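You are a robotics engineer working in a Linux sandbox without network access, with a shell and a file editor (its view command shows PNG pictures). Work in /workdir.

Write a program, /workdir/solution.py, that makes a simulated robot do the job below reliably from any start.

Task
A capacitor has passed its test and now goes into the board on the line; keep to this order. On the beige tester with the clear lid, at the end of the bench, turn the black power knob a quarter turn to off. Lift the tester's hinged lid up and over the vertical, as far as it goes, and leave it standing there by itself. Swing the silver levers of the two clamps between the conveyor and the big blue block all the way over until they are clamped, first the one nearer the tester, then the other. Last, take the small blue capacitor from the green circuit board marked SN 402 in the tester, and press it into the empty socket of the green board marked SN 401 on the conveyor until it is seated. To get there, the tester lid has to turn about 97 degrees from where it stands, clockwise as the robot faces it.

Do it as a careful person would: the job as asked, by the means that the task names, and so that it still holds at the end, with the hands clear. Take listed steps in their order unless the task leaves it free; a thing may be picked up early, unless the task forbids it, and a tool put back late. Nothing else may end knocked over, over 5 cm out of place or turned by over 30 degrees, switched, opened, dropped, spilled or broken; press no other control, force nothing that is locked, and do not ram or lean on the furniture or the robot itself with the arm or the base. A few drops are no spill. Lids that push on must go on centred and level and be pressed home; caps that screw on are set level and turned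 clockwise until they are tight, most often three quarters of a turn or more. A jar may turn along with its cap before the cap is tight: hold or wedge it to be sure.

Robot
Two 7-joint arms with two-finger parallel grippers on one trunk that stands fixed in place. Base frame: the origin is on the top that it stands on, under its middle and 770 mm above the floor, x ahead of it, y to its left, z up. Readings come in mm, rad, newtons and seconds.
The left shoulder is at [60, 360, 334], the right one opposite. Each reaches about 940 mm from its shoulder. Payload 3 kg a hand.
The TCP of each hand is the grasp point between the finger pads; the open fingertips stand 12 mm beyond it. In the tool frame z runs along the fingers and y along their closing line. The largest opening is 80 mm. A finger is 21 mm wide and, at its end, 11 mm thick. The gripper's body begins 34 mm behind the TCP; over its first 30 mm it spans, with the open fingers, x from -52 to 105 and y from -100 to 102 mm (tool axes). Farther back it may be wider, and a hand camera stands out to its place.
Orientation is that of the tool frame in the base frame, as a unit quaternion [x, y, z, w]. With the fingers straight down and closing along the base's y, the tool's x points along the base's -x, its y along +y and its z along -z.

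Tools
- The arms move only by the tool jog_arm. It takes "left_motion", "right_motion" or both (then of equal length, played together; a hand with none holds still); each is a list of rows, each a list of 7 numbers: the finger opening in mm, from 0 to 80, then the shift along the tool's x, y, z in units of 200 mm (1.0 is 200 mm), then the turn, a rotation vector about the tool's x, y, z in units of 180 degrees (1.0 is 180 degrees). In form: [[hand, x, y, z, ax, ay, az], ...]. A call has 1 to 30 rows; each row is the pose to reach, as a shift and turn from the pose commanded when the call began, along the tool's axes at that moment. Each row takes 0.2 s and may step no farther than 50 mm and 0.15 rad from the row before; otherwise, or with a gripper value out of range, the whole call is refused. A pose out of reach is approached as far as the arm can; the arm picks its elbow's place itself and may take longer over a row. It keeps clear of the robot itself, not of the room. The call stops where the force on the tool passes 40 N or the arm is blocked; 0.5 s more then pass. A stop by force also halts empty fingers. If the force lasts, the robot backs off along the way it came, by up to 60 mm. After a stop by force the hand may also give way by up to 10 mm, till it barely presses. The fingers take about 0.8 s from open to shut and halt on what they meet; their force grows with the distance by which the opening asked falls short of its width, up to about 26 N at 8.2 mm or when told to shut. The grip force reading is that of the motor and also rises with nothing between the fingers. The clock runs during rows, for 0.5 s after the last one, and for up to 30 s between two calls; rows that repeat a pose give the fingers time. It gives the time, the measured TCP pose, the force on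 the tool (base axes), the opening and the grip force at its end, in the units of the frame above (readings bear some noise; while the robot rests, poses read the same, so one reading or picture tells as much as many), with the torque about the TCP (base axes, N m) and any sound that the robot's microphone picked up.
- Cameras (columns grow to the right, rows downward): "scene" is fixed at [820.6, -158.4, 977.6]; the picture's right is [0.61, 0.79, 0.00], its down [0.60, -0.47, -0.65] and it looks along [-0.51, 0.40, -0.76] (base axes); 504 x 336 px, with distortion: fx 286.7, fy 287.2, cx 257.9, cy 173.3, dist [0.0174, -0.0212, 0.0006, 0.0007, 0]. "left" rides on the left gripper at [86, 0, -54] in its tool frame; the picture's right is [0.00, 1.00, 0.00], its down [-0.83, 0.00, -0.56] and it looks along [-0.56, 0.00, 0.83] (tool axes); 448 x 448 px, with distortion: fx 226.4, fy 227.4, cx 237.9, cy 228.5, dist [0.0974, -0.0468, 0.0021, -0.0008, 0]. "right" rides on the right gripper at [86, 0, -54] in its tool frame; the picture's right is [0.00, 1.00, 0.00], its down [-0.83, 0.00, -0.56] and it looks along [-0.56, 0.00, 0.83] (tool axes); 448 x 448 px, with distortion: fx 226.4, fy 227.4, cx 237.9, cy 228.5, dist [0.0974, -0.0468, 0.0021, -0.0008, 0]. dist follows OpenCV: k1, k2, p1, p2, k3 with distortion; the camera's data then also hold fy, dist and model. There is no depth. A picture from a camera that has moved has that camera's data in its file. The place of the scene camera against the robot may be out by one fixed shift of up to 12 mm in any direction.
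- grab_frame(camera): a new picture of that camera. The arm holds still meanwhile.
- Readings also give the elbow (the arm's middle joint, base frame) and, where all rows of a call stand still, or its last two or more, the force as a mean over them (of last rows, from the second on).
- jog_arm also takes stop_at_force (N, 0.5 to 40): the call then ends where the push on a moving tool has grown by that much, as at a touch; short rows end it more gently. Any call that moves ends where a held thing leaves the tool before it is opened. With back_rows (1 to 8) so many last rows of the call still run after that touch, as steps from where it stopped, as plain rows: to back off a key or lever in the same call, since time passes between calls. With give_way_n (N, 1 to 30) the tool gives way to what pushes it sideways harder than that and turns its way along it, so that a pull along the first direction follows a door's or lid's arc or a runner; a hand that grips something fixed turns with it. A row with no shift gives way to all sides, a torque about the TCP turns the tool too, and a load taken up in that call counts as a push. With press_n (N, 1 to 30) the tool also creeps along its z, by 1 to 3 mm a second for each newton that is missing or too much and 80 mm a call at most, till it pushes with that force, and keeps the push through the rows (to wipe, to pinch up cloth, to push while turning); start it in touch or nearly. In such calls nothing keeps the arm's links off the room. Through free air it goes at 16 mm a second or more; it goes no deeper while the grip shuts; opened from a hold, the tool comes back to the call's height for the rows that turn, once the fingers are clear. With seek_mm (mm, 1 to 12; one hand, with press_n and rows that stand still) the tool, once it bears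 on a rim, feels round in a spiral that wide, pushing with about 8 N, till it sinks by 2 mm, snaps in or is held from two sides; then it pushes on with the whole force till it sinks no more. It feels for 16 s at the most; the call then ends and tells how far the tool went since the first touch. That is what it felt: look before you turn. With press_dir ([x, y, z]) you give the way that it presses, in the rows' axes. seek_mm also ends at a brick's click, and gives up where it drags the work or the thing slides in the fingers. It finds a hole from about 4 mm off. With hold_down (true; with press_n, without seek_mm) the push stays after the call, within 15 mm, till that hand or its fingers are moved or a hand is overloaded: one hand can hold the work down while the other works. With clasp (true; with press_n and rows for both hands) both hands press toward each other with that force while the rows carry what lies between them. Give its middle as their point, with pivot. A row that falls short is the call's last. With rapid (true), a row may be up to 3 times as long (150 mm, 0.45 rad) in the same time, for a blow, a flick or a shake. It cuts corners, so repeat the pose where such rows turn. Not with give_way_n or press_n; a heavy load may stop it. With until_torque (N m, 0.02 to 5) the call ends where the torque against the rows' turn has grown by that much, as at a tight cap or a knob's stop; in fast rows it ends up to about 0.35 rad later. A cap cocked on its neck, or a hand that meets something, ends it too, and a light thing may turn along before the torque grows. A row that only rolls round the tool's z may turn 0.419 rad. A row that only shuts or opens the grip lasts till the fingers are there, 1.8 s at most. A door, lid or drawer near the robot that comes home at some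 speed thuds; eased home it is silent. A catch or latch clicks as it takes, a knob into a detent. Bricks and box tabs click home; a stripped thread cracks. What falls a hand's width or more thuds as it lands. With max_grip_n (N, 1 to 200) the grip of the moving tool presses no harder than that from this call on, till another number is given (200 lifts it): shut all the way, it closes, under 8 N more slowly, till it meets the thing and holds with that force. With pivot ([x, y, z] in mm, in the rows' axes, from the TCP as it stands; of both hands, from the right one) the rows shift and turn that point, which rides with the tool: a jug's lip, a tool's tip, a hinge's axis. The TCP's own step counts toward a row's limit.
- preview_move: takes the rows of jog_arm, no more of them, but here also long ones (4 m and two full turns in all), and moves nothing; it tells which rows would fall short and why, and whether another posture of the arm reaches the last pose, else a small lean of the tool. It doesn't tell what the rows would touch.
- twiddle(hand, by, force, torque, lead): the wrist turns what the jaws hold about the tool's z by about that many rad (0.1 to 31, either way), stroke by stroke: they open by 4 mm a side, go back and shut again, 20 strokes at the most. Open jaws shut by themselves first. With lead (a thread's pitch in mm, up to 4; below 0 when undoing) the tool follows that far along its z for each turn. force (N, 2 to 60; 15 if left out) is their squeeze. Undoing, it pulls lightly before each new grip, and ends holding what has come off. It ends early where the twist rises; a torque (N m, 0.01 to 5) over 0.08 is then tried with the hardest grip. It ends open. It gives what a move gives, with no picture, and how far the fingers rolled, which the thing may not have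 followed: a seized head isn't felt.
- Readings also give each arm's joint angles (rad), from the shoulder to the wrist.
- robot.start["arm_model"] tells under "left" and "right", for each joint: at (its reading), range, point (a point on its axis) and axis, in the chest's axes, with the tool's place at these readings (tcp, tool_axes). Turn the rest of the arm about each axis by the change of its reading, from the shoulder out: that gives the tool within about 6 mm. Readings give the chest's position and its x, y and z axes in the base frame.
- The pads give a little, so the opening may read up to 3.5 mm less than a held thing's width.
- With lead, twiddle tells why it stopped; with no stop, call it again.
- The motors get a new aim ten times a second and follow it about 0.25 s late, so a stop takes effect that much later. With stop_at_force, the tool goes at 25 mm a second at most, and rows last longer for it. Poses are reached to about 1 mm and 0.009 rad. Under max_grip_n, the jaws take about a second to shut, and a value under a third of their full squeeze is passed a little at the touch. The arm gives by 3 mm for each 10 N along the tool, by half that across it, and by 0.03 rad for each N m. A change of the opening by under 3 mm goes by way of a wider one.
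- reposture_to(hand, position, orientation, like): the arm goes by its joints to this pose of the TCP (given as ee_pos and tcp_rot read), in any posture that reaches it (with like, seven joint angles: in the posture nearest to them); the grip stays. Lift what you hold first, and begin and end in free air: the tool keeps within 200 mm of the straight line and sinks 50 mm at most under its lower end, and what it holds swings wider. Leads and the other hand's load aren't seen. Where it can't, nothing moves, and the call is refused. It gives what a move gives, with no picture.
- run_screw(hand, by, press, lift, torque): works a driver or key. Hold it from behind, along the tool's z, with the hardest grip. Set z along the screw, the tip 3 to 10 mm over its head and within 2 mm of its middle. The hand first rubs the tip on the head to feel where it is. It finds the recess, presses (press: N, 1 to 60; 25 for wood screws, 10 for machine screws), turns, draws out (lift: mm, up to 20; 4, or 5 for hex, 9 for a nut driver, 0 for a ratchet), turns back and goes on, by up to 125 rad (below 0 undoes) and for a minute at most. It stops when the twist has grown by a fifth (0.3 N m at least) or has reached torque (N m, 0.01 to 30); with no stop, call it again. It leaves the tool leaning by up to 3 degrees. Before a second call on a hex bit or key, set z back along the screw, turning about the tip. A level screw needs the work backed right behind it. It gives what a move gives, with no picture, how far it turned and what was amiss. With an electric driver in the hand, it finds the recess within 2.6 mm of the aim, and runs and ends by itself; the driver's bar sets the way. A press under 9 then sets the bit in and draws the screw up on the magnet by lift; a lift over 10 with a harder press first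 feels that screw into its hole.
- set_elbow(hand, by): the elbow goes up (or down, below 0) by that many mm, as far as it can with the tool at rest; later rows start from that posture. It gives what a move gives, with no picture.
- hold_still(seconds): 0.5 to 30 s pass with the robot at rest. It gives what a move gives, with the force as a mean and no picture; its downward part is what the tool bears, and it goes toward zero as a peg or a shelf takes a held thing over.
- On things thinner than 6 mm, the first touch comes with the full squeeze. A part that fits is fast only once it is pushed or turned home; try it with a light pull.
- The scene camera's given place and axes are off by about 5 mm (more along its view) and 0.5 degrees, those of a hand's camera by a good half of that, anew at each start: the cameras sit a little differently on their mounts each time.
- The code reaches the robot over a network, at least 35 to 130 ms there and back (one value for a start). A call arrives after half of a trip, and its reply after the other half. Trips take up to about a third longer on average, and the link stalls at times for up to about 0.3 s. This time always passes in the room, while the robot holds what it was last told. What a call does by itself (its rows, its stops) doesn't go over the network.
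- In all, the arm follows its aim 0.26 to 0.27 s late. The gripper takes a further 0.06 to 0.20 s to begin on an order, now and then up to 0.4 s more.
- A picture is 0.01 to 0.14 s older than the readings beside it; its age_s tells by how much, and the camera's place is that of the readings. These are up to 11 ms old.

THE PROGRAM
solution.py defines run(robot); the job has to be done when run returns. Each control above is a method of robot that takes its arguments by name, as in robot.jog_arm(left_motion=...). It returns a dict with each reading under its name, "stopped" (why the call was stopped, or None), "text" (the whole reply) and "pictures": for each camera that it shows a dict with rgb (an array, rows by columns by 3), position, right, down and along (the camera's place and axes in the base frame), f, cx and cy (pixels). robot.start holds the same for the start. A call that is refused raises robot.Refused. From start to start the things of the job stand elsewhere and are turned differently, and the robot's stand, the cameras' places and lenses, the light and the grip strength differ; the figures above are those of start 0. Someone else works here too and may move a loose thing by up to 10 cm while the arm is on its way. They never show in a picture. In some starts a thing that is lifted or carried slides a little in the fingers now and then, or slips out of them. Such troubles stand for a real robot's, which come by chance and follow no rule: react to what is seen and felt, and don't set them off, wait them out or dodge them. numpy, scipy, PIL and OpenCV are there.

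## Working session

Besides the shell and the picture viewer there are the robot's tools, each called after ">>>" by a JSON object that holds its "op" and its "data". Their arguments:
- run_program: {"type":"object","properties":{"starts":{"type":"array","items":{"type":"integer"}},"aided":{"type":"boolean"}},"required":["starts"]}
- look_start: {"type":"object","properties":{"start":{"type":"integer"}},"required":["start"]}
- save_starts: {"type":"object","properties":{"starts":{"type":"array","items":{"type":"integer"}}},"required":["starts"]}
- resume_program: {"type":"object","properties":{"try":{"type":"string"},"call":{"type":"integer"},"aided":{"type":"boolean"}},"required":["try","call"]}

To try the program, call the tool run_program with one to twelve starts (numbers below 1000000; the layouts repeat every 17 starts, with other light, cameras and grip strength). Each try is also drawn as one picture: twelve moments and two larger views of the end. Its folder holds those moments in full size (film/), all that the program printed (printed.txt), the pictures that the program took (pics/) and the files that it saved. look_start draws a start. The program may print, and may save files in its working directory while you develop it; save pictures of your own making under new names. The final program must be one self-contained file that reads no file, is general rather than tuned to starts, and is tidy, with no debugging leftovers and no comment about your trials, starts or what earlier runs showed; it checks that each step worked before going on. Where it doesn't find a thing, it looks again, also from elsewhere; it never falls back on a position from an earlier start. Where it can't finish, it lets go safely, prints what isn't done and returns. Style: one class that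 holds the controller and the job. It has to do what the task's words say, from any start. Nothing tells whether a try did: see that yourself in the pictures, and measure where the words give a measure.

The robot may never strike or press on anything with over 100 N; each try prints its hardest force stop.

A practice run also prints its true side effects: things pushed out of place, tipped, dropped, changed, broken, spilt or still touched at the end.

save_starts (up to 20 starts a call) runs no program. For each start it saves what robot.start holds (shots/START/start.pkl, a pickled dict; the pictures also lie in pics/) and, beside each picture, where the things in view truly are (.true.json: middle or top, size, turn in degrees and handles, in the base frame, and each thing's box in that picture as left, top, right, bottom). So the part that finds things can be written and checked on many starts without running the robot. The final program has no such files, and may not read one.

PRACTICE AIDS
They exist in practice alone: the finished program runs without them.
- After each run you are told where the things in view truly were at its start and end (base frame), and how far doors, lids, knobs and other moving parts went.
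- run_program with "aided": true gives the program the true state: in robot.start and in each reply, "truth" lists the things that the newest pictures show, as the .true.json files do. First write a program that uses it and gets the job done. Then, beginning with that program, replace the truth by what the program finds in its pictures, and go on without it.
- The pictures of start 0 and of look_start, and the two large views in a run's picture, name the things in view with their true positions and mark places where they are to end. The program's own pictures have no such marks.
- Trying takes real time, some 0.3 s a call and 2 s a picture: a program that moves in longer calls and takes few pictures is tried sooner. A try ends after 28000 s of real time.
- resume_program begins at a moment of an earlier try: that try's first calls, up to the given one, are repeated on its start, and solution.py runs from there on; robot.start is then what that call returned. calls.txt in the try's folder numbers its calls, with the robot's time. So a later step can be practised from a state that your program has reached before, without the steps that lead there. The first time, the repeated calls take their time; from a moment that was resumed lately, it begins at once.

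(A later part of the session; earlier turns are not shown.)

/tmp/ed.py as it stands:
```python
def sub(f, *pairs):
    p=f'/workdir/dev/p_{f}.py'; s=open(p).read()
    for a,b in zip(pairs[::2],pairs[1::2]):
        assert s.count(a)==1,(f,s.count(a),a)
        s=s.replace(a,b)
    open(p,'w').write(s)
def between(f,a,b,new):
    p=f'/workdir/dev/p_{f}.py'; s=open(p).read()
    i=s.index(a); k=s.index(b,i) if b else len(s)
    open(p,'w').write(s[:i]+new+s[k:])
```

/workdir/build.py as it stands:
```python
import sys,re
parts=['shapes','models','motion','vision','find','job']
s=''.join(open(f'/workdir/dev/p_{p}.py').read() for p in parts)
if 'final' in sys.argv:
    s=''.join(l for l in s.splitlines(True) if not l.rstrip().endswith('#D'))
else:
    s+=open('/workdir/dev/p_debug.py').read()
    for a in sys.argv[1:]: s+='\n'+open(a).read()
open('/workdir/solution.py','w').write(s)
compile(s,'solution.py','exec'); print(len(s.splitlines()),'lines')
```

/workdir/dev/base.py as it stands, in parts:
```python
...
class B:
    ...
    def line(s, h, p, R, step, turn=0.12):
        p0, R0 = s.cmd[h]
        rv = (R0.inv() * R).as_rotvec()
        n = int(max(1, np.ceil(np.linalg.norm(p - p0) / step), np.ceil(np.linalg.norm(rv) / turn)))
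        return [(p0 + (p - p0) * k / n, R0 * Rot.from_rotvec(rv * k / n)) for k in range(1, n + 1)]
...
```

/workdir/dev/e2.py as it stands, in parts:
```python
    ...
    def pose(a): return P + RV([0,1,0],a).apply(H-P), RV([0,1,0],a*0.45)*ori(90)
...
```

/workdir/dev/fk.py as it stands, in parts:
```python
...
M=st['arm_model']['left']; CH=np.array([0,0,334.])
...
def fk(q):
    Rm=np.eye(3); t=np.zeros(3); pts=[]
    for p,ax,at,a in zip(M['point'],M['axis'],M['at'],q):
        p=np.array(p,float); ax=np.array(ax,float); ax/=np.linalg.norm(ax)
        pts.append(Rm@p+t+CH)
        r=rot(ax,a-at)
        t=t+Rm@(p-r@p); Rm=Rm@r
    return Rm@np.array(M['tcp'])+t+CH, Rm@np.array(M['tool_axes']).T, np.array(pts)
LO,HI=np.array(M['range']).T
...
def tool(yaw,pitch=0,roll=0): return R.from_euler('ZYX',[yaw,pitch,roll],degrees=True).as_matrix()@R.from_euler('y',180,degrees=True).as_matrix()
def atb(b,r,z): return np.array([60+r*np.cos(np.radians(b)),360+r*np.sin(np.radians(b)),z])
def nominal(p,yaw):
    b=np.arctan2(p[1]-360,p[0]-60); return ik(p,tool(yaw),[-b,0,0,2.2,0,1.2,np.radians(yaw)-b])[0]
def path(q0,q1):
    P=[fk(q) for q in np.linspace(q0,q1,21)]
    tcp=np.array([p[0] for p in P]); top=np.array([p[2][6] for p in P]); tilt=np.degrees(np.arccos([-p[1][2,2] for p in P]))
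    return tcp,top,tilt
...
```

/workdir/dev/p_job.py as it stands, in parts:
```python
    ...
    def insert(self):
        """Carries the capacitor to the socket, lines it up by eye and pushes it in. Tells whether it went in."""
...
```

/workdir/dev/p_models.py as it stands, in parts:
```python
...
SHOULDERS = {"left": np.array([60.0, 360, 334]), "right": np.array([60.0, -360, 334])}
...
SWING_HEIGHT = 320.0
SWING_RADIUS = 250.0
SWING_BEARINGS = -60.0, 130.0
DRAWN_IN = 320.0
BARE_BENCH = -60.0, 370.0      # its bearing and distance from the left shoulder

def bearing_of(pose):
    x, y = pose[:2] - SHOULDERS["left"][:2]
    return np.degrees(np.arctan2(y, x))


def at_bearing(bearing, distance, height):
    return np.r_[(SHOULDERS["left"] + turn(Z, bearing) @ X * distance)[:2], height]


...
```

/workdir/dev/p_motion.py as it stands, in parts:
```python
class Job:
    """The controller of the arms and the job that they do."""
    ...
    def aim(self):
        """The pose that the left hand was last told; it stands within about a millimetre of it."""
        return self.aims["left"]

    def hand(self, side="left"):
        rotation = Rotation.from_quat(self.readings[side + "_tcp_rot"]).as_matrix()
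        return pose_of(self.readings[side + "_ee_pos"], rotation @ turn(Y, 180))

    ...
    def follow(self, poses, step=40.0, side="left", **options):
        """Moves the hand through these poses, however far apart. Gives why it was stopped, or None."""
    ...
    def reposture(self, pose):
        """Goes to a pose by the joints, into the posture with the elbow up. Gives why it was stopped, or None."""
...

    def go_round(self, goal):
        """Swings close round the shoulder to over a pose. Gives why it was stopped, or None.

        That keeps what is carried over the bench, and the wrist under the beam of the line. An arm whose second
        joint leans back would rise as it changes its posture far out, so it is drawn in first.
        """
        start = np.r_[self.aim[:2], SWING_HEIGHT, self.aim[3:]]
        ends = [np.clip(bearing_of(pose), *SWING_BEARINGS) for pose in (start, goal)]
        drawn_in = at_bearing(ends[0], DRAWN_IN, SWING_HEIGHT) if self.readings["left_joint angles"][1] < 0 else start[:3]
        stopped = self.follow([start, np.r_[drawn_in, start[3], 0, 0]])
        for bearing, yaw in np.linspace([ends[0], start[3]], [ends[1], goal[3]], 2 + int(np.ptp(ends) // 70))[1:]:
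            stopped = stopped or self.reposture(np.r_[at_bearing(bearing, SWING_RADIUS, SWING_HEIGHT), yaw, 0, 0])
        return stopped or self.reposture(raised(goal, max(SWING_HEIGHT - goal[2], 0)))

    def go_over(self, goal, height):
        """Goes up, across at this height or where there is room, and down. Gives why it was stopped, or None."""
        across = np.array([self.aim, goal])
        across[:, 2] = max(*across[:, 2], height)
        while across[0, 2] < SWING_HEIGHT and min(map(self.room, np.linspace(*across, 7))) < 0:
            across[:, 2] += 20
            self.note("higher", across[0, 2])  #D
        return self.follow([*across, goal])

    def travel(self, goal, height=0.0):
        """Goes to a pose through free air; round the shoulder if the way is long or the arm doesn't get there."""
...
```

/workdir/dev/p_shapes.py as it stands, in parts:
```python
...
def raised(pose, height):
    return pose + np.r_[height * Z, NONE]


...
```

```bash
cd /workdir && grep "t=\|==" runs/028_start46/log.txt | head -42 | sed -E 's/ e \[.*J \[/ J [/' | cut -c1-160; echo; for r in runs/028_* runs/021_*; do echo $r; grep "t=.* l " $r/log.txt | head -1 | sed -E 's/ e \[.*J \[/ J [/' | cut -c1-160;  grep -B3 "== closing" $r/log.txt | grep "t=" | tail -1 | sed -E 's/ e \[.*J \[/ J [/' | cut -c1-160; done
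```

```text
  t=4.2 r 14 [ 399.  -360.8  474.9    0.     0.     0. ] J [ 0.46 -0.74 -0.32  2.34 -0.21  1.52  0.23] E [ -69. -451.  622.] 
== switching the tester off
  t=10.4 l 12 [114.6 655.2 270.8  30.1  -0.1  -0. ] J [-1.41 -0.74  0.03  2.9   0.02  0.98 -0.88] E [ 39. 208. 622.] 
  t=13.8 l 12 [ 47.  672.1 236.2  -0.3 -15.   12.2] J [-1.13 -0.9  -0.81  3.03 -0.49  0.7  -1.38] E [-86. 194. 575.] 
  t=17.9 l 16 [111.2 668.8 233.5 -45.   11.9  -0.3] J [-0.87 -0.74 -0.54  2.96 -0.72  0.88 -1.61] E [-78. 262. 614.] 
  t=21.6 l 13 [ 42.1 766.  193.  -90.2  -0.2   0. ] J [-0.46 -0.47 -1.23  2.65 -0.65  0.78 -2.72] E [-78. 379. 630.] 
  t=24.8 l 6 [ 44.  799.  117.2 -90.2  -0.2   0. ] J [ 0.27 -0.33 -1.97  2.57 -0.64  0.53 -2.73] E [-49. 472. 622.] 
  t=26.4 l 4 [ 44.3 798.9  99.6 -90.2  -0.2   0. ] J [ 0.37 -0.38 -2.09  2.55 -0.73  0.51 -2.66] E [-56. 484. 614.] 
  t=28.0 l 4 [ 43.9 798.5  82.2 -90.2  -0.2   0. ] J [ 0.44 -0.43 -2.18  2.54 -0.81  0.49 -2.6 ] E [-70. 498. 601.] 
  t=29.2 l 1 [ 45.2 798.6  82.  -90.2   0.    0. ] J [ 0.44 -0.43 -2.18  2.54 -0.81  0.49 -2.6 ] E [-70. 498. 601.] 
  t=34.6 l 24 [ 46.7 800.   82.   -3.   -0.2   0.1] J [ 0.73 -0.3  -2.43  2.57 -0.53  0.39 -1.27] E [-20. 505. 615.] 
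  t=35.7 l 3 [ 46.7 800.1  82.   -0.1  -0.2   0.1] J [ 0.74 -0.3  -2.43  2.57 -0.53  0.39 -1.23] E [-18. 504. 617.] 
  t=36.7 l 2 [ 46.6 800.1  82.    0.3  -0.3   0.2] J [ 0.74 -0.3  -2.43  2.57 -0.53  0.39 -1.22] E [-18. 504. 617.] 
  t=38.3 l 1 [ 46.7 800.1  82.    0.6  -0.3   0.1] J [ 0.74 -0.3  -2.43  2.57 -0.52  0.39 -1.22] E [-18. 504. 617.] 
  t=39.9 l 5 [ 44.9 799.4 126.8   2.1  -0.1   0.5] J [ 0.57 -0.14 -2.22  2.6  -0.25  0.46 -1.39] E [ 16. 465. 640.] 
  t=41.5 l 5 [ 83.9 796.3 165.2   0.6   0.   -0. ] J [ 0.53  0.06 -2.03  2.6   0.1   0.57 -1.58] E [ 82. 433. 650.] 
== opening the lid
  t=47.0 l 16 [149.9 699.9 198.5  90.   -0.3   0.2] J [ 0.82  0.72 -2.02  2.79  0.84  0.91 -0.35] E [238. 278. 597.] 
  t=49.2 l 5 [148.2 699.5 173.6  90.3   0.    0. ] J [ 0.77  0.65 -1.94  2.81  0.88  0.82 -0.36] E [236. 299. 605.] 
  t=50.8 l 4 [150.  699.8 157.3  90.3  -0.1   0.1] J [ 0.73  0.6  -1.87  2.81  0.9   0.75 -0.37] E [231. 312. 611.] 
  t=52.4 l 4 [149.7 698.2 139.1  90.2   0.    0. ] J [ 0.67  0.52 -1.79  2.82  0.91  0.66 -0.37] E [223. 333. 619.] 
  t=53.6 l 1 [150.1 698.2 139.1  90.2   0.    0. ] J [ 0.67  0.52 -1.79  2.82  0.91  0.66 -0.37] E [223. 333. 619.] 
  t=59.0 l 24 [292.  698.3 226.5  90.1   0.5  30.2] J [ 0.76  0.96 -1.65  2.38  0.51  1.26  0.21] E [301. 248. 519.] 
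  t=62.0 l 12 [372.3 698.2 200.6  90.1   0.7  44. ] J [ 0.59  1.08 -1.42  2.06  0.43  1.47  0.38] E [343. 271. 470.] 
  t=63.7 l 8 [379.3 698.4 195.6  90.2   0.6  45.8] J [ 0.57  1.09 -1.4   2.02  0.42  1.49  0.39] E [345. 276. 467.] 
  t=64.9 l 1 [379.4 698.4 195.6  90.2   0.6  45.8] J [ 0.57  1.09 -1.4   2.02  0.42  1.49  0.39] E [345. 276. 467.] 
  t=66.5 l 5 [422.2 699.3 237.8  90.2   0.6  45.8] J [ 0.52  1.07 -1.41  1.85  0.38  1.63  0.43] E [345. 288. 473.] 
== closing the clamps
  t=74.5 l 12 [422.8 699.1 319.2  90.2  -0.1   0.1] J [ 0.88  0.76 -1.84  2.21  0.76  1.28  0.25] E [250. 258. 576.] 
  t=77.2 l 1 [391.  707.5 267.5  69.1  17.1   1.6] J [ 0.59  0.44 -1.53  2.13  0.48  1.35  0.  ] E [218. 352. 620.] 
  t=79.6 l 7 [391.4 708.1 319.4  69.    0.2  -0. ] J [ 1.01  0.57 -1.94  2.28  0.58  1.17 -0.05] E [202. 279. 617.] 
  t=83.6 l 1 [308.5 385.7 319.8  34.6  -0.1   0.1] J [-0.1  -1.03 -0.    2.92 -0.    1.26  0.5 ] E [-167.  339.  561.] 
  t=85.5 l 1 [265.4 217.6 319.6   0.7  -0.3   0.1] J [ 0.59 -1.03  0.02  2.92  0.01  1.25  0.61] E [-131.  486.  566.] 
  t=88.3 l 1 [578.6   1.3 375.2   0.5  -0.   -0. ] J [ 0.58  0.23  0.02  1.66 -0.    1.25  0.62] E [185. 276. 623.] 
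  t=89.9 l 5 [578.3   1.3 376.3   0.5   0.   -0.1] J [ 0.58  0.23  0.02  1.66 -0.    1.25  0.62] E [187. 277. 625.] 
  t=104.3 l 12 [564.9 137.7 277.9  40.7  -0.2  -0.1] J [ 0.48  0.07 -0.07  2.13  0.    0.94  1.12] E [154. 317. 644.] 
  t=107.6 l 12 [638.1  73.8 272.1   0.6  15.3  -0. ] J [ 0.47  0.5  -0.06  1.48  0.14  1.4   0.39] E [261. 262. 573.] 
  t=111.7 l 15 [532.5   4.8 268.2 -39.6 -11.9  12.2] J [ 0.66  0.12  0.02  2.16 -0.34  0.69  0.26] E [149. 287. 638.] 
  t=115.6 l 13 [580.5  34.4 265.4 -79.4   0.   -0.2] J [ 0.48  0.26  0.08  1.9  -0.03  0.98 -0.81] E [199. 281. 618.] 
  t=124.9 l 8 [695.9  52.6 325.5 -58.   -0.1  -0.4] J [ 0.44  0.52  0.02  1.36 -0.    1.27 -0.56] E [264. 264. 565.] 
  t=128.1 l 12 [719.1  81.8 307.3   0.   -0.3  -0.1] J [ 0.53  0.56 -0.18  1.34  0.1   1.24  0.35] E [272. 254. 561.] 
  t=132.3 l 13 [676.8 109.5 252.4 -58.6   0.1   0.2] J [ 0.41  0.43 -0.02  1.69  0.01  1.03 -0.64] E [248. 277. 588.] 

runs/028_start41
  t=11.2 l 8 [370.6 442.9 319.3   0.    0.    0. ] J [-0.12 -0.73 -0.14  2.76 -0.1   1.11 -0.17] E [-89. 353. 624.] 
  t=96.1 l 6 [369.9 700.2 233.4  90.    0.1  46. ] J [-0.68  0.25  0.04  2.03 -0.45  1.57  1.11] E [183. 456. 621.] 
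runs/028_start42
  t=14.7 l 13 [ 74.9 655.5 262.9  30.    0.1   0.3] J [-1.56 -0.75  0.05  2.93  0.04  0.96 -1.02] E [ 63. 204. 624.] 
  t=78.3 l 5 [371.1 700.2 235.7  89.9   0.   45.8] J [-0.68  0.24  0.04  2.02 -0.45  1.56  1.1 ] E [186. 457. 619.] 
runs/028_start43
  t=12.5 l 13 [ 65.6 656.7 265.4  30.3   0.2  -0.2] J [-1.52 -0.75 -0.04  2.92 -0.03  0.97 -1.  ] E [ 49. 204. 622.] 
  t=74.6 l 5 [372.5 701.8 237.   89.9   0.   45.4] J [-0.63  0.25 -0.01  2.02 -0.44  1.56  1.09] E [185. 454. 622.] 
runs/028_start44
  t=13.5 l 14 [113.  657.5 268.7  30.2   0.1   0.3] J [-1.46 -0.73  0.07  2.9   0.06  0.97 -0.91] E [ 52. 208. 624.] 
  t=69.0 l 5 [421.7 700.5 237.1  89.8   0.3  45.2] J [-1.08  0.41  0.55  1.84 -0.55  1.7   1.23] E [189. 508. 596.] 
runs/028_start45
  t=15.2 l 14 [ 66.6 608.4 267.   29.8   0.1  -0.1] J [-1.71 -1.    0.19  3.03  0.18  1.11 -1.17] E [110. 139. 571.] 
  t=74.9 l 5 [369.5 650.7 235.1  89.8   0.4  45.9] J [-2.42 -0.74  1.73  2.14  0.15  1.48  0.63] E [282. 273. 558.] 
runs/028_start46
  t=10.4 l 12 [114.6 655.2 270.8  30.1  -0.1  -0. ] J [-1.41 -0.74  0.03  2.9   0.02  0.98 -0.88] E [ 39. 208. 622.] 
  t=66.5 l 5 [422.2 699.3 237.8  90.2   0.6  45.8] J [ 0.52  1.07 -1.41  1.85  0.38  1.63  0.43] E [345. 288. 473.] 
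runs/028_start47
  t=11.7 l 13 [ 65.2 655.3 265.   30.    0.1   0. ] J [-1.53 -0.75 -0.03  2.92 -0.02  0.97 -1.01] E [ 54. 202. 620.] 
  t=71.2 l 6 [372.5 699.7 238.   90.    0.5  45.4] J [-0.61  0.24 -0.03  2.02 -0.43  1.56  1.08] E [183. 452. 621.] 
runs/028_start48
  t=10.5 l 13 [ 67.7 603.4 266.5  29.9   0.3  -0.1] J [-1.18 -1.07 -0.4   3.03 -0.39  1.18 -0.7 ] E [-62. 146. 551.] 
  t=66.1 l 5 [372.9 647.7 235.2  89.7   0.6  45.7] J [-0.26  0.18 -0.3   2.13 -0.35  1.54  1.12] E [185. 421. 631.] 
runs/028_start49
  t=11.5 l 13 [ 66.4 649.5 264.8  30.3   0.1  -0.2] J [-1.57 -0.78  0.02  2.94  0.02  0.98 -1.04] E [ 61. 197. 617.] 
  t=67.8 l 5 [369.4 699.7 236.9  89.8   0.5  45.3] J [-0.65  0.24  0.01  2.03 -0.44  1.56  1.09] E [183. 454. 620.] 
runs/028_start50
  t=13.6 l 9 [ 59.6 709.3 449.6   0.    0.    0. ] J [-1.29 -0.68 -0.21  2.39 -0.13  1.43 -1.44] E [  7. 234. 630.] 
  t=83.8 l 5 [369.9 650.9 236.   89.8   0.2  45.3] J [-0.15  0.18 -0.43  2.14 -0.34  1.53  1.1 ] E [182. 411. 631.] 
runs/021_start36
  t=10.8 l 12 [119.1 651.2 264.6  30.3   0.   -0.1] J [-1.46 -0.75  0.09  2.92  0.08  0.97 -0.9 ] E [ 48. 208. 623.] 
  t=64.4 l 6 [423.8 698.9 237.9  89.8   0.3  45.7] J [-1.31  0.51  0.84  1.82 -0.65  1.78  1.31] E [169. 538. 585.] 
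runs/021_start39
  t=10.6 l 12 [120.1 604.3 263.8  30.3  -0.    0.1] J [-1.46 -0.97  0.15  3.03  0.14  1.08 -0.91] E [ 49. 143. 578.] 
  t=74.1 l 5 [419.6 648.3 235.5  90.2  -0.2  45.7] J [-2.53 -0.74  1.86  1.98  0.16  1.56  0.7 ] E [293. 294. 549.] 
runs/021_start40
  t=11.2 l 12 [ 67.2 650.4 265.3  29.8   0.1   0. ] J [-1.53 -0.78 -0.02  2.94 -0.02  0.98 -1.01] E [ 54. 197. 615.] 
  t=66.8 l 5 [370.9 699.8 235.6  90.    0.   45.7] J [-0.64  0.24  0.    2.03 -0.44  1.56  1.1 ] E [186. 453. 619.] 
```

```bash
cd /workdir && cat dev/p_find.py
```

```text
    # ------------------------------------------------------------------ finding things

    def lookouts(self, bearings):
        """Pictures from high up, at these bearings from the left shoulder."""
        for bearing in bearings:
            self.travel(np.r_[at_bearing(bearing, 350, 450), NONE])
            yield self.look()

    def spot_tester(self, view):
        middle = self.on_level(view, [view["cx"], 0.7 * view["cy"]], TESTER_HEIGHT)[0]
        guesses = self.sweep(view, TESTER, TESTER_HEIGHT, middle, 300, np.arange(-180, 180, 4), 3, count=8)
        agreement, pose = self.best_fit([view], TESTER, guesses, [20, 20, 8, 10, 0, 0])
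        self.note("tester", agreement, pose)  #D
        return pose if agreement > 0.65 else None

    def find_tester(self):
        """Finds the tester and, from the different views of it, how the camera sits on the hand."""
        for view in itertools.chain([self.first["left"]], self.lookouts([90, 110, 65, 40, 130, 10, -20])):
            pose = self.spot_tester(view)
            if pose is None:
                continue
            panel, yaw = place(pose, PANEL), pose[3]
            views = [view, self.look(panel, yaw + 30, 280, aside=0.25),
                     self.look(panel, yaw, 240, pitch=-15, roll=12), self.look(panel, yaw - 45, 240, pitch=12),
                     self.look(pose, yaw - 90, 190)]
            self.tester, = self.fit([(views, TESTER, pose, [20, 20, 20, 5, 0, 0])], (10, 6, 4, 3, 2, 2), True)
            self.views["tester"] = views
            self.note("TESTER", self.tester, self.mount, self.agreement(views, TESTER, self.tester))  #D
            if self.agreement(views, TESTER, self.tester) > 0.6:
                return
            self.mount = np.zeros(6)
        raise RuntimeError("the tester wasn't found")

    def spot_board(self, view):
        """The line's board in one picture: it is tried at different heights round the green that is off the tester."""
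        guesses = []
        for z in range(120, 201, 20):
            green = [(length, pose) for pose, _, length in self.blots(view, GREEN, z)
                     if np.linalg.norm(pose[:2] - place(self.tester, PANEL)[:2]) > 300]
            if green:
                middle = max(green, key=lambda blot: blot[0])[1]
                guesses += self.sweep(view, BOARD, z, middle, 70, np.arange(-180, 180, 4), 2)
        agreement, pose = self.best_fit([view], BOARD, guesses, [20, 20, 20, 10, 0, 0])
        self.note("board", agreement, pose)  #D
        return pose if agreement > 0.65 else None

    def find_board(self):
        """Finds the board on the conveyor, and refines the camera's seat on these views as well."""
        for view in itertools.chain([self.first["right"]], self.lookouts([-20, -45, 5, 30])):
            pose = self.spot_board(view)
            if pose is None:
                continue
            yaw = wrap(pose[3], 180)
            views = [self.look(pose, yaw, 300, aside=0.25)]
            pose = self.spot_board(views[0])
            if pose is None:
                continue
            views += [self.look(pose, yaw + 40, 190, aside=-0.3), self.look(pose, yaw, 190, pitch=15),
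                      self.look(pose, yaw - 40, 190, pitch=-12, roll=12, aside=0.3), self.look(pose, yaw - 80, 170)]
            _, self.board = self.fit([(self.views["tester"], TESTER, self.tester, [20, 20, 20, 5, 0, 0]),
                                      (views, BOARD, pose, [20, 20, 20, 5, 1, 1])], (5, 3, 2, 2), True)
            self.views["board"] = views
            self.note("BOARD", self.board, self.mount, self.agreement(views, BOARD, self.board))  #D
            if self.agreement(views, BOARD, self.board) > 0.65:
                return
        raise RuntimeError("the board on the conveyor wasn't found")

    def spot_clamps(self, view):
        z = self.board[2] + CLAMPS_OVER_BOARD
        guesses = self.sweep(view, CLAMPS, z, self.board, 220, np.arange(-180, 180, 3), 2.5, count=4)
        agreement, pose = self.best_fit([view], CLAMPS, guesses, [10, 10, 3, 5, 0, 0])
        self.note("clamps", agreement, pose)  #D
        return pose if agreement > 0.7 else None

    def find_levers(self):
        """The poses of the feet of the two clamps' levers, the one nearer the tester first."""
        more = (self.look(self.board + np.r_[ahead, 0, 0, NONE], wrap(self.board[3], 180) + swivel, 320)
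                for ahead, swivel in ((60, 0), (60, -40), (60, 40), (-60, 0)))
        for view in itertools.chain(self.views["board"][:1], more):
            pose = self.spot_clamps(view)
            if pose is None:
                continue
            middle = place(pose, LEVER_FEET.mean(0) + [15, 20, 0])
            views = [view, self.look(middle, pose[3] - 58, 190), self.look(middle, pose[3], 170)]
            pose, = self.fit([(views, CLAMPS, pose, [10, 10, 10, 5, 0, 0])], (4, 3, 2, 2))
            self.views["clamps"] = views[1:]
            self.note("CLAMPS", pose, self.agreement(views, CLAMPS, pose))  #D
            if self.agreement(views, CLAMPS, pose) > 0.65:
                feet = [chain(pose, np.r_[foot, NONE]) for foot in LEVER_FEET]
                return sorted(feet, key=lambda foot: np.linalg.norm(foot[:2] - self.tester[:2]))
        raise RuntimeError("the clamps weren't found")

    def spot_capacitor(self, view, near):
        """The blue blots of about the capacitor's size, on the level of a place, the nearest to it first."""
        poses = [pose for pose, width, length in self.blots(view, BLUE, near[2])
                 if 12 < width < 60 and 25 < length < 100]
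        return sorted(poses, key=lambda pose: np.linalg.norm(pose[:2] - near[:2]))

    def sight_capacitor(self, near, distance):
        """Takes two views of a place from this far away. Gives them and where the blot lies, or None."""
        views, normal, moment, yaw = [], np.zeros((3, 3)), np.zeros(3), handy(near)[3]
        outward = 1 if yaw > bearing_of(near) else -1
        for swivel, aside in outward * np.array([(-25, 0.3), (0, -0.15)]):
            views.append(self.look(near, yaw + swivel, distance, aside=aside))
            blots = self.spot_capacitor(views[-1], near)
            if not blots:
                return views, None
            near, eye = blots[0], self.camera(views[-1])[0]
            ray = (near[:3] - eye) / np.linalg.norm(near[:3] - eye)
            normal += np.eye(3) - np.outer(ray, ray)
            moment += eye - ray * (ray @ eye)
        return views, np.r_[np.linalg.solve(normal, moment), near[3:]]

    def measure_capacitor(self, near):
        """The pose of the capacitor, as if it lay print up, from close views of a place; None if it isn't there."""
        views, rough = self.sight_capacitor(near, 170)
        if rough is None:
            return None
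        agreement, pose = self.best_fit(views, OVER_RIM, [raised(rough, -2), raised(rough, -8)], [10, 10, 10, 10, 0, 3])
        self.note("CAPACITOR", agreement, pose, rough)  #D
        return pose if agreement > 0.55 else rough

    def find_capacitor(self, near, known):
        """Finds the capacitor near a place whose height is known or not, else anywhere on the bench."""
        self.opening = 80.0
        pose = self.measure_capacitor(near) if known else None
        if pose is not None:
            return pose
        near = np.r_[near[:2], TESTER_HEIGHT, NONE]
        above = (self.look(near, swivel, 420) for swivel in (0, -60))
        for view in itertools.chain(above, self.lookouts([-30, 0, 30, 60, 90, 120])):
            for blot in self.spot_capacitor(view, near)[:2]:
                _, rough = self.sight_capacitor(blot, 340)
                self.note("rough", blot, rough)  #D
                if rough is not None and -10 < rough[2] < 250:
                    pose = self.measure_capacitor(rough)
                    if pose is not None:
                        return pose
        raise RuntimeError("the capacitor wasn't found")

    def printed(self, view, capacitor, normal):
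        """Whether the middle of the capacitor's face with this normal bears the white print."""
        across, along = np.meshgrid(np.linspace(-4, 4, 9), np.linspace(-10, 10, 41), indexing="ij")
        grid = 10.5 * normal + across[..., None] * np.cross(normal, Y) + along[..., None] * Y
        pixels = self.project(view, place(capacitor, grid)).astype(np.float32)
        red = cv2.remap(view["colour"][..., 0], pixels, None, cv2.INTER_LINEAR)
        self.note("print", abs(red[:, 4:] - red[:, :-4]).mean() / (red.mean() + 20))  #D
        return abs(red[:, 4:] - red[:, :-4]).mean() > 0.1 * (red.mean() + 20)

    def in_hand(self, view, held):
        """How the capacitor sits in the hand, where it may have slid from held; None if it isn't made out."""
        seats = [raised(held, dz) for dz in (0, -2.5, 2.5)]
        slides = [held + [x, 0, z, 0, pitch, 0] for x in (-6, 0, 6) for z in (-6, 0, 4) for pitch in (-20, 0, 20)]
        for guesses, least in ((seats, 0.82), (seats + slides, 0.7)):
            agreement, pose = self.best_fit([dict(view, gap=80.0)], GLEAMING,
                                            [chain(view["hand"], guess) for guess in guesses], [8, 8, 8, 5, 20, 5])
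            self.note("held", agreement, chain(inverse(view["hand"]), pose))  #D
            if agreement > least:
                return chain(inverse(view["hand"]), pose)
        return None
```

```bash
cd /workdir && cat > /tmp/p2.py <<'E'
import sys; sys.path.insert(0,'dev')
from fk import *
import warnings; warnings.simplefilter('ignore')
def twisted(p,yaw,j3,sign):
    b=np.arctan2(p[1]-360,p[0]-60); rt=tool(yaw)
    best=None
    for j2 in (0.3,0.8,1.2):
      for j1 in (-b-j3*0.8,-b-j3*0.4):
        def res(q):
            P,r,_=fk(q); return np.r_[(P-p)/100,R.from_matrix(r@rt.T).as_rotvec()*3,q[2]-j3]
        s=least_squares(res,np.clip([j1,sign*j2,j3,2.4,0,1.2,np.radians(yaw)-b],LO+1e-3,HI-1e-3),bounds=(LO,HI))
        if s.cost<1e-4 and s.x[1]*sign>0: return s.x
for H in (320,450):
  for r,b,yaw,b1,y1 in ((496,43,90,6,35),(460,47,90,6,35),(350,88,0,25,0),(350,75,90,20,45),(620,-34,0,10,0)):
    out=[]
    for j3 in (-2.4,-1.85,-1.4,-1,-.5,.5,1,1.4,1.85,2.4):
        q0=twisted(atb(b,r,H),yaw,j3,1)
        if q0 is None: continue
        tcp,top,tilt=path(q0,nominal(atb(b1,250,H),y1))
        out.append(f"j3={q0[2]:.1f} j2={q0[1]:.1f} z {tcp[:,2].min():.0f}..{tcp[:,2].max():.0f} x{tcp[:,0].max():.0f}")
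    print(H,r,b,' | '.join(out))
E
python3 /tmp/p2.py; python3 -c "
import sys; sys.path.insert(0,'dev')
from fk import *
print(M['range'])"
```

```text
320 496 43 j3=-2.4 j2=0.2 z 178..320 x423 | j3=-1.9 j2=0.7 z 176..320 x423 | j3=1.9 j2=0.7 z 176..320 x429
320 460 47 j3=-2.4 j2=0.3 z 158..320 x374
320 350 88 j3=-2.4 j2=0.8 z 119..320 x292
320 350 75 j3=-2.4 j2=0.8 z 119..320 x302
320 620 -34 j3=-1.9 j2=1.4 z 197..320 x601 | j3=-1.4 j2=0.7 z 256..330 x579 | j3=-1.0 j2=0.4 z 310..351 x574 | j3=-0.5 j2=0.3 z 320..373 x574 | j3=0.5 j2=0.3 z 320..373 x574 | j3=1.0 j2=0.4 z 310..351 x574 | j3=1.4 j2=0.7 z 256..330 x574 | j3=1.8 j2=1.4 z 197..320 x574
450 496 43 j3=-2.4 j2=0.3 z 275..450 x431 | j3=2.4 j2=1.7 z 263..450 x505
450 460 47 j3=-2.4 j2=0.5 z 252..450 x399 | j3=2.4 j2=1.7 z 248..450 x468
450 350 88 j3=-2.4 j2=1.1 z 206..450 x298
450 350 75 j3=-2.4 j2=1.1 z 206..450 x314 | j3=2.4 j2=1.5 z 215..450 x308
450 620 -34 j3=-2.4 j2=1.6 z 343..471 x632 | j3=-1.9 j2=1.1 z 345..450 x613 | j3=-1.4 j2=0.6 z 398..460 x590 | j3=-1.0 j2=0.3 z 443..477 x580 | j3=-0.5 j2=0.2 z 450..497 x575 | j3=0.5 j2=0.2 z 450..497 x574 | j3=1.0 j2=0.3 z 443..477 x574 | j3=1.4 j2=0.6 z 398..460 x574 | j3=1.8 j2=1.1 z 345..450 x574 | j3=2.4 j2=1.6 z 343..471 x574
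[[-2.86234, 2.86234], [-1.72788, 1.72788], [-2.86234, 2.86234], [0.10472, 3.03687], [-2.86234, 2.86234], [-0.57596, 3.12414], [-3.64774, 2.07694]]
```

View /workdir/runs/028_start46/film.png

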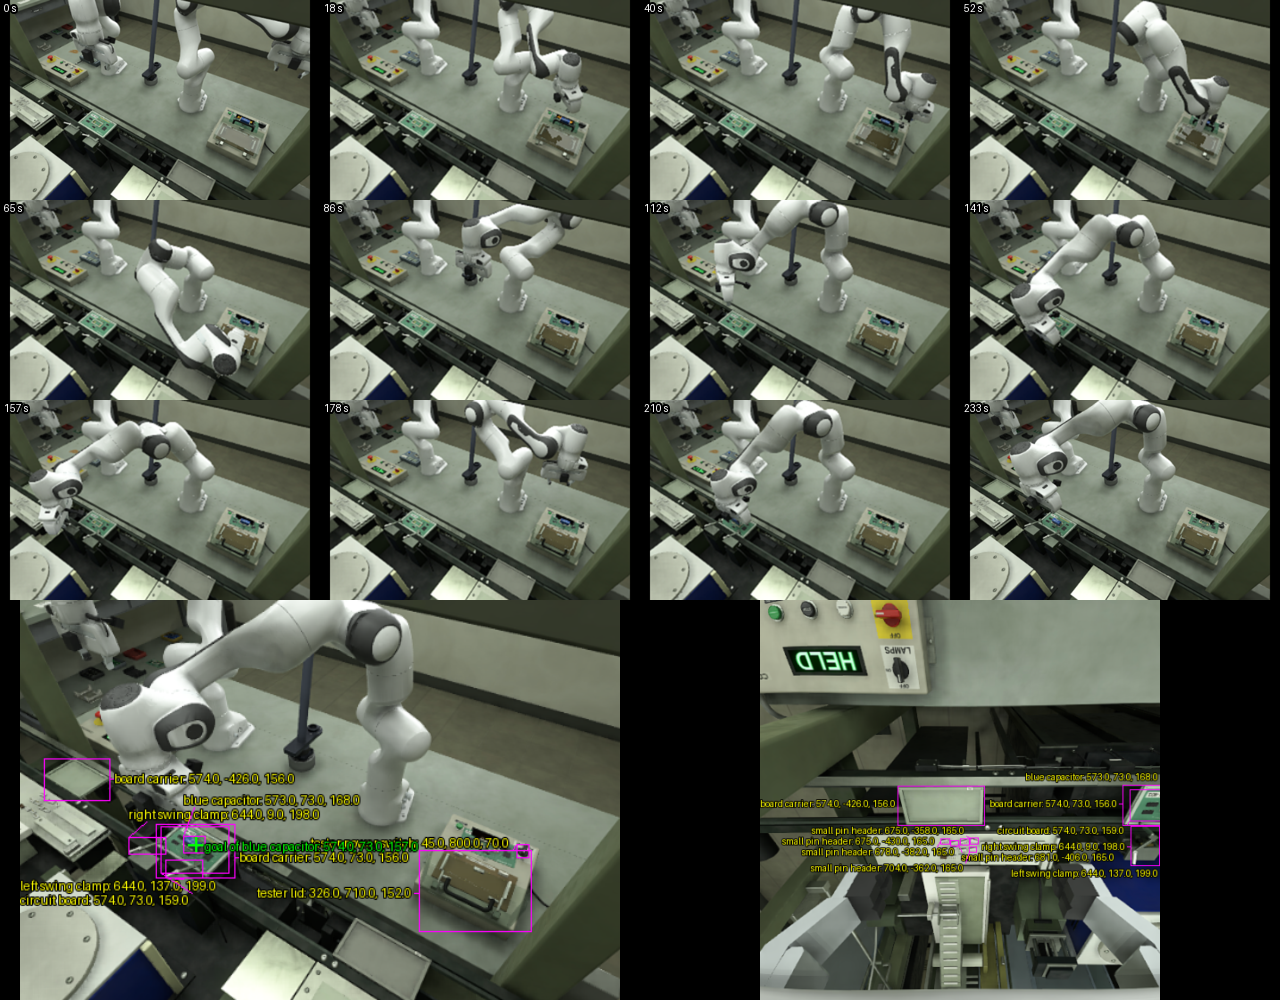

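```bash
cd /workdir && cat > /tmp/e.py <<'E'
exec(open('/workdir/dev/ed.py').read())
between('motion', "    def go_round(self, goal):", "    def go_over(self, goal, height):", '''    def raise_elbow(self):
        """Brings up an elbow that hangs to the side. Gives why it was stopped, or None.

        A swing by the joints would else sink onto the lid or rise into the beam of the line. The elbow only gets
        there close to the shoulder if the upper arm leans back, and far from it if it leans forward.
        """
        _, lean, roll = self.readings["left_joint angles"][:3]
        if abs(roll) < 0.5:
            return None
        distance, bearings = DRAWN_IN if lean < 0 else REACHED_OUT
        spot = at_bearing(np.clip(bearing_of(self.aim), *bearings), distance, SWING_HEIGHT)
        stopped = self.follow([np.r_[spot, self.aim[3:]]])
        if not stopped:
            self.readings.update(self.robot.set_elbow(hand="left", by=300))
            self.jogged([self.aim], "left", "ELBOW")  #D
        return stopped

    def go_round(self, goal):
        """Swings close round the shoulder, and so over the bench, to over a pose. Gives why it was stopped, or None."""
        start = np.r_[self.aim[:2], SWING_HEIGHT, self.aim[3:]]
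        stopped = self.follow([start, np.r_[start[:4], 0, 0]]) or self.raise_elbow()
        ends = [np.clip(bearing_of(pose), *SWING_BEARINGS) for pose in (self.aim, goal)]
        for bearing, yaw in np.linspace([ends[0], start[3]], [ends[1], goal[3]], 2 + int(np.ptp(ends) // 70))[1:]:
            stopped = stopped or self.reposture(np.r_[at_bearing(bearing, SWING_RADIUS, SWING_HEIGHT), yaw, 0, 0])
        return stopped or self.reposture(raised(goal, max(SWING_HEIGHT - goal[2], 0)))

''')
sub('models', "DRAWN_IN = 320.0\n", "DRAWN_IN = 320.0, SWING_BEARINGS     # a distance from the left shoulder, and the bearings that are free there\nREACHED_OUT = 620.0, (-35.0, 20.0)\n")
E
python3 /tmp/e.py && cat dev/ed.py && sed -n '/def raise_elbow/,/def go_over/p' dev/p_motion.py && cat > dev/x_elbow.py <<'E'

def run(robot):
    job = Job.__new__(Job)
    job.robot, job.readings = robot, dict(robot.start)
    job.aims = {side: job.hand(side) for side in SHOULDERS}
    job.opening, job.clicked, job.views, job.obstacles = 80.0, False, {}, []
    job.travel(np.array([578, 1, 376, 0, 0, 0.]))
E
python3 build.py dev/x_elbow.py; sed -n 30,45p runs/020_start39/calls.txt; sed -n 28,42p runs/021_start39/calls.txt;  sed -n 28,42p runs/028_start45/calls.txt
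```

```text
def sub(f, *pairs):
    p=f'/workdir/dev/p_{f}.py'; s=open(p).read()
    for a,b in zip(pairs[::2],pairs[1::2]):
        assert s.count(a)==1,(f,s.count(a),a)
        s=s.replace(a,b)
    open(p,'w').write(s)
def between(f,a,b,new):
    p=f'/workdir/dev/p_{f}.py'; s=open(p).read()
    i=s.index(a); k=s.index(b,i) if b else len(s)
    open(p,'w').write(s[:i]+new+s[k:])
    def raise_elbow(self):
        """Brings up an elbow that hangs to the side. Gives why it was stopped, or None.

        A swing by the joints would else sink onto the lid or rise into the beam of the line. The elbow only gets
        there close to the shoulder if the upper arm leans back, and far from it if it leans forward.
        """
        _, lean, roll = self.readings["left_joint angles"][:3]
        if abs(roll) < 0.5:
            return None
        distance, bearings = DRAWN_IN if lean < 0 else REACHED_OUT
        spot = at_bearing(np.clip(bearing_of(self.aim), *bearings), distance, SWING_HEIGHT)
        stopped = self.follow([np.r_[spot, self.aim[3:]]])
        if not stopped:
            self.readings.update(self.robot.set_elbow(hand="left", by=300))
            self.jogged([self.aim], "left", "ELBOW")  #D
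        return stopped

    def go_round(self, goal):
        """Swings close round the shoulder, and so over the bench, to over a pose. Gives why it was stopped, or None."""
        start = np.r_[self.aim[:2], SWING_HEIGHT, self.aim[3:]]
        stopped = self.follow([start, np.r_[start[:4], 0, 0]]) or self.raise_elbow()
        ends = [np.clip(bearing_of(pose), *SWING_BEARINGS) for pose in (self.aim, goal)]
        for bearing, yaw in np.linspace([ends[0], start[3]], [ends[1], goal[3]], 2 + int(np.ptp(ends) // 70))[1:]:
            stopped = stopped or self.reposture(np.r_[at_bearing(bearing, SWING_RADIUS, SWING_HEIGHT), yaw, 0, 0])
        return stopped or self.reposture(raised(goal, max(SWING_HEIGHT - goal[2], 0)))

    def go_over(self, goal, height):
1001 lines
30 57.5 s jog_arm
31 59.0 s jog_arm
32 60.7 s jog_arm
33 61.9 s jog_arm
34 67.2 s jog_arm
35 70.2 s jog_arm
36 72.0 s jog_arm
37 73.4 s jog_arm
38 75.3 s jog_arm
39 75.4 s grab_frame
40 82.5 s jog_arm
41 85.9 s reposture_to
42 91.7 s jog_arm
43 91.8 s grab_frame
44 98.3 s jog_arm
45 98.4 s grab_frame
28 49.3 s grab_frame
29 54.9 s jog_arm
30 57.1 s jog_arm
31 58.7 s jog_arm
32 60.3 s jog_arm
33 61.3 s jog_arm
34 66.7 s jog_arm
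35 69.7 s jog_arm
36 71.3 s jog_arm
37 72.5 s jog_arm
38 74.1 s jog_arm
39 74.2 s grab_frame
40 82.7 s jog_arm
41 86.8 s reposture_to
42 89.7 s reposture_to
28 72.3 s jog_arm
29 73.3 s jog_arm
30 74.9 s jog_arm
31 75.0 s grab_frame
32 85.0 s jog_arm
33 88.2 s reposture_to
34 90.2 s reposture_to
35 93.0 s reposture_to
36 94.6 s jog_arm
37 94.7 s grab_frame
38 103.2 s jog_arm
39 103.3 s grab_frame
40 106.5 s jog_arm
41 106.5 s grab_frame
42 110.9 s jog_arm
```

>>> {"op": "resume_program", "data": {"try": "028_start46", "call": 31}}

```text
start 46: the program ran to its end; ended at 81 s after 6 calls; force stops 0; side effects: none; picture: runs/030_start46/film.png
truly, at the start (base frame, mm): tester power switch middle [45.0, 800.0, 70.0], turned to 90.0 degrees (shut 0.0, open 90.0); tester lid middle [200.0, 710.0, 94.0], turned to -0.0 degrees (shut 0.0, open 100.0); left swing clamp middle [664.0, 151.0, 199.0], turned to 0.0 degrees (shut 0.0, open 58.0); right swing clamp middle [664.0, 23.0, 198.0], turned to 0.0 degrees (shut 0.0, open 58.0); blue capacitor middle [67.0, 710.0, 73.0], turned -90.0 degrees; board SN 401 socket top [574.0, 74.0, 157.0], turned -90.0 degrees; circuit board middle [574.0, 74.0, 159.0], turned -90.0 degrees; board carrier middle [574.0, 74.0, 156.0], turned -90.0 degrees; circuit board middle [67.0, 710.0, 64.0], turned -90.0 degrees; test button middle [48.0, 615.0, 65.0], slid to -0.0 (shut 0.0, open 3.0)
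truly, at the end (base frame, mm): tester power switch middle [45.0, 800.0, 70.0], turned to 0.0 degrees (shut 0.0, open 90.0); tester lid middle [326.0, 710.0, 152.0], turned to 100.0 degrees (shut 0.0, open 100.0); left swing clamp middle [664.0, 151.0, 199.0], turned to 0.0 degrees (shut 0.0, open 58.0); right swing clamp middle [664.0, 23.0, 198.0], turned to 0.0 degrees (shut 0.0, open 58.0); blue capacitor middle [77.0, 712.0, 73.0], turned -86.0 degrees; board SN 401 socket top [574.0, 74.0, 157.0], turned -90.0 degrees; circuit board middle [574.0, 74.0, 159.0], turned -90.0 degrees; board carrier middle [574.0, 74.0, 156.0], turned -90.0 degrees; board carrier middle [574.0, -426.0, 156.0], turned -90.0 degrees; small pin header middle [675.0, -358.0, 165.0], turned -115.0 degrees; small pin header middle [678.0, -382.0, 165.0], turned -68.0 degrees; small pin header middle [675.0, -430.0, 165.0], turned -74.0 degrees; small pin header middle [681.0, -406.0, 165.0], turned -71.0 degrees; small pin header middle [704.0, -362.0, 165.0], turned -77.0 degrees; small pin header middle [701.0, -410.0, 165.0], turned -83.0 degrees; lamp switch middle [330.0, -495.0, 65.0], turned to 0.0 degrees (shut 0.0, open 90.0)
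truly, parts that move: tester power switch turns from 0 (shut) to 90 (open) degrees: 90 at the start, 0 to 90 on the way, 0 at the end; tester lid turns from 0 (shut) to 100 (open) degrees: -0 at the start, -0 to 100 on the way, 100 at the end; left swing clamp turns from 0 (shut) to 58 (open) degrees: 0 at the start, 0 to 0 on the way, 0 at the end; right swing clamp turns from 0 (shut) to 58 (open) degrees: 0 at the start, 0 to 0 on the way, 0 at the end; test button slides from 0 (shut) to 3 (open) mm: -0 at the start, -0 to -0 on the way, -0 at the end; lamp switch turns from 0 (shut) to 90 (open) degrees: 0 at the start, 0 to 0 on the way, 0 at the end
```

```bash
cd /workdir && cat runs/030_start46/log.txt | sed -E 's/ F \[.* g / g /' | cut -c1-260
```

```text
  t=69.2 l 12 [422.4 699.  319.8  90.2   0.    0. ] e [ 0.1  0.3 -0.2  0.2  0.   0. ] g 80.0 0.0    J [ 0.9   0.72 -1.84  2.21  0.74  1.26  0.27] E [242. 260. 585.] 
  t=71.5 l 9 [642.6 571.8 320.   90.2  -0.    0.2] e [-0.  -0.3  0.   0.1 -0.   0.2] g 80.0 0.1    J [ 0.78  0.83 -1.48  1.75  0.84  1.39  0.71] E [285. 250. 542.] 
  t=73.3 l 1 [642.7 572.  320.3  90.2  -0.    0.2] e [ 0.1  0.1  0.3  0.  -0.   0.1] g 80.0 0.1 ELBOW   J [ 0.32  0.3  -0.74  1.8   0.22  1.13  1.08] E [216. 365. 618.] 
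  t=76.3 l 1 [265.5 217.7 319.7  -0.    0.    0.1] e [ 0.   0.1 -0.3 -0.   0.   0.1] g 80.0 0.1 REPOSTURE   J [ 0.6  -1.03  0.01  2.92  0.    1.26  0.6 ] E [-129.  488.  568.] 
  t=79.1 l 1 [578.3   0.9 376.   -0.    0.1  -0.2] e [ 0.3 -0.1  0.  -0.   0.1 -0.2] g 80.0 0.1 REPOSTURE   J [ 0.64  0.23 -0.04  1.66  0.01  1.26  0.6 ] E [185. 272. 626.] 
  t=80.7 l 5 [578.1   1.2 376.    0.   -0.   -0.2] e [ 0.1  0.2  0.   0.  -0.  -0.2] g 80.0 0.2    J [ 0.64  0.23 -0.04  1.66  0.01  1.25  0.6 ] E [182. 275. 623.] 
```

>>> {"op": "resume_program", "data": {"try": "021_start39", "call": 39}}

```text
start 39: the program ran to its end; ended at 89 s after 7 calls; force stops 0; side effects: none; picture: runs/031_start39/film.png
truly, at the start (base frame, mm): tester power switch middle [45.0, 750.0, 70.0], turned to 90.0 degrees (shut 0.0, open 90.0); tester lid middle [200.0, 660.0, 94.0], turned to -0.0 degrees (shut 0.0, open 100.0); left swing clamp middle [664.0, 101.0, 199.0], turned to 0.0 degrees (shut 0.0, open 58.0); right swing clamp middle [664.0, -27.0, 198.0], turned to 0.0 degrees (shut 0.0, open 58.0); blue capacitor middle [42.0, 660.0, 73.0], turned -90.0 degrees; board SN 401 socket top [574.0, 24.0, 157.0], turned -90.0 degrees; circuit board middle [574.0, 24.0, 159.0], turned -90.0 degrees; board carrier middle [574.0, 24.0, 156.0], turned -90.0 degrees; circuit board middle [42.0, 660.0, 64.0], turned -90.0 degrees; test button middle [48.0, 565.0, 65.0], slid to -0.0 (shut 0.0, open 3.0); board tester plug middle [338.0, 930.0, 95.0], turned -90.0 degrees; board tester cord middle [207.0, 886.0, 10.0]
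truly, at the end (base frame, mm): tester power switch middle [45.0, 750.0, 70.0], turned to -0.0 degrees (shut 0.0, open 90.0); tester lid middle [326.0, 660.0, 152.0], turned to 100.0 degrees (shut 0.0, open 100.0); left swing clamp middle [664.0, 101.0, 199.0], turned to 0.0 degrees (shut 0.0, open 58.0); right swing clamp middle [664.0, -27.0, 198.0], turned to 0.0 degrees (shut 0.0, open 58.0); blue capacitor middle [57.0, 661.0, 73.0], turned -84.0 degrees; board SN 401 socket top [574.0, 24.0, 157.0], turned -90.0 degrees; circuit board middle [574.0, 24.0, 159.0], turned -90.0 degrees; board carrier middle [574.0, 24.0, 156.0], turned -90.0 degrees; board carrier middle [574.0, -476.0, 156.0], turned -90.0 degrees; small pin header middle [675.0, -408.0, 165.0], turned -115.0 degrees; small pin header middle [678.0, -432.0, 165.0], turned -68.0 degrees; small pin header middle [681.0, -456.0, 165.0], turned -71.0 degrees; small pin header middle [675.0, -480.0, 165.0], turned -74.0 degrees; small pin header middle [704.0, -412.0, 165.0], turned -77.0 degrees; lamp switch middle [330.0, -545.0, 65.0], turned to 0.0 degrees (shut 0.0, open 90.0); small pin header middle [707.0, -436.0, 165.0], turned -80.0 degrees
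truly, parts that move: tester power switch turns from 0 (shut) to 90 (open) degrees: 90 at the start, -0 to 90 on the way, -0 at the end; tester lid turns from 0 (shut) to 100 (open) degrees: -0 at the start, -0 to 100 on the way, 100 at the end; left swing clamp turns from 0 (shut) to 58 (open) degrees: 0 at the start, 0 to 0 on the way, 0 at the end; right swing clamp turns from 0 (shut) to 58 (open) degrees: 0 at the start, 0 to 0 on the way, 0 at the end; test button slides from 0 (shut) to 3 (open) mm: -0 at the start, -0 to -0 on the way, -0 at the end; lamp switch turns from 0 (shut) to 90 (open) degrees: 0 at the start, 0 to 0 on the way, 0 at the end; main switch turns from 0 (shut) to 90 (open) degrees: 90 at the start, 90 to 90 on the way, 90 at the end
```

```bash
cd /workdir && cat runs/031_start39/log.txt | sed -E 's/ F \[.* g / g /' | cut -c1-260; cat > /tmp/p1.py <<'E'
import sys; sys.path.insert(0,'dev')
from fk import *
import warnings; warnings.simplefilter('ignore')
hub=[0.6,-1.03,0,2.92,0,1.26,0.6]
for q0 in ([0.32,0.3,-0.74,1.8,0.22,1.13,1.08],):
    tcp,top,tilt=path(q0,hub); print(np.c_[tcp,top,tilt].round()[::2].T)
E
python3 /tmp/p1.py
```

```text
  t=76.8 l 12 [419.7 649.6 319.3  90.2  -0.1   0.1] e [ 0.1  0.8 -0.7  0.2 -0.1  0.1] g 79.9 0.0    J [-1.82 -0.51  1.05  2.35  0.49  1.11  0.52] E [156. 265. 632.] 
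  t=78.6 l 6 [309.7 561.5 319.2  90.2  -0.1   0.1] e [ 0.3  1.  -0.8  0.1 -0.   0. ] g 79.9 0.1    J [-1.49 -0.96  0.72  2.72  0.6   1.29  0.37] E [ 98. 132. 564.] 
  t=80.1 l 1 [309.7 561.5 320.1  90.2  -0.1   0.1] e [ 0.2  0.5  0.5  0.1 -0.   0. ] g 79.9 0.1 ELBOW   J [-0.93 -0.74  0.24  2.76  0.18  1.12  0.74] E [-17. 222. 618.] 
  t=82.3 l 1 [309.3 368.9 319.7  45.2  -0.1   0.1] e [-0.5 -0.1 -0.3  0.2 -0.1  0.1] g 79.9 0.1 REPOSTURE   J [-0.05 -1.03  0.02  2.92  0.01  1.26  0.74] E [-166.  347.  567.] 
  t=84.1 l 1 [265.1 217.  319.5  -0.   -0.1   0.3] e [-0.4 -0.6 -0.5 -0.  -0.1  0.3] g 79.9 0.1 REPOSTURE   J [ 0.58 -1.03  0.03  2.92  0.02  1.26  0.59] E [-132.  483.  568.] 
  t=86.9 l 1 [578.2   0.5 375.7   0.    0.1   0.1] e [ 0.2 -0.5 -0.3  0.   0.1  0.1] g 79.9 0.1 REPOSTURE   J [ 0.59  0.23  0.02  1.66 -0.    1.26  0.61] E [186. 274. 622.] 
  t=88.5 l 5 [577.6   1.9 376.    0.    0.1   0.1] e [-0.4  0.9  0.   0.   0.1  0.1] g 79.9 0.1    J [ 0.59  0.23  0.02  1.66 -0.    1.26  0.61] E [184. 275. 621.] 
[[643. 624. 598. 566. 527. 483. 435. 387. 341. 299. 265.]
 [572. 511. 450. 393. 342. 298. 263. 238. 223. 217. 220.]
 [318. 324. 332. 342. 351. 358. 361. 359. 351. 337. 318.]
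 [643. 625. 601. 571. 534. 492. 446. 397. 349. 305. 266.]
 [572. 519. 465. 413. 363. 320. 283. 254. 234. 223. 219.]
 [418. 423. 431. 440. 448. 455. 459. 457. 450. 437. 418.]
 [  0.   5.   9.  12.  13.  14.  13.  11.   8.   5.   0.]]
```

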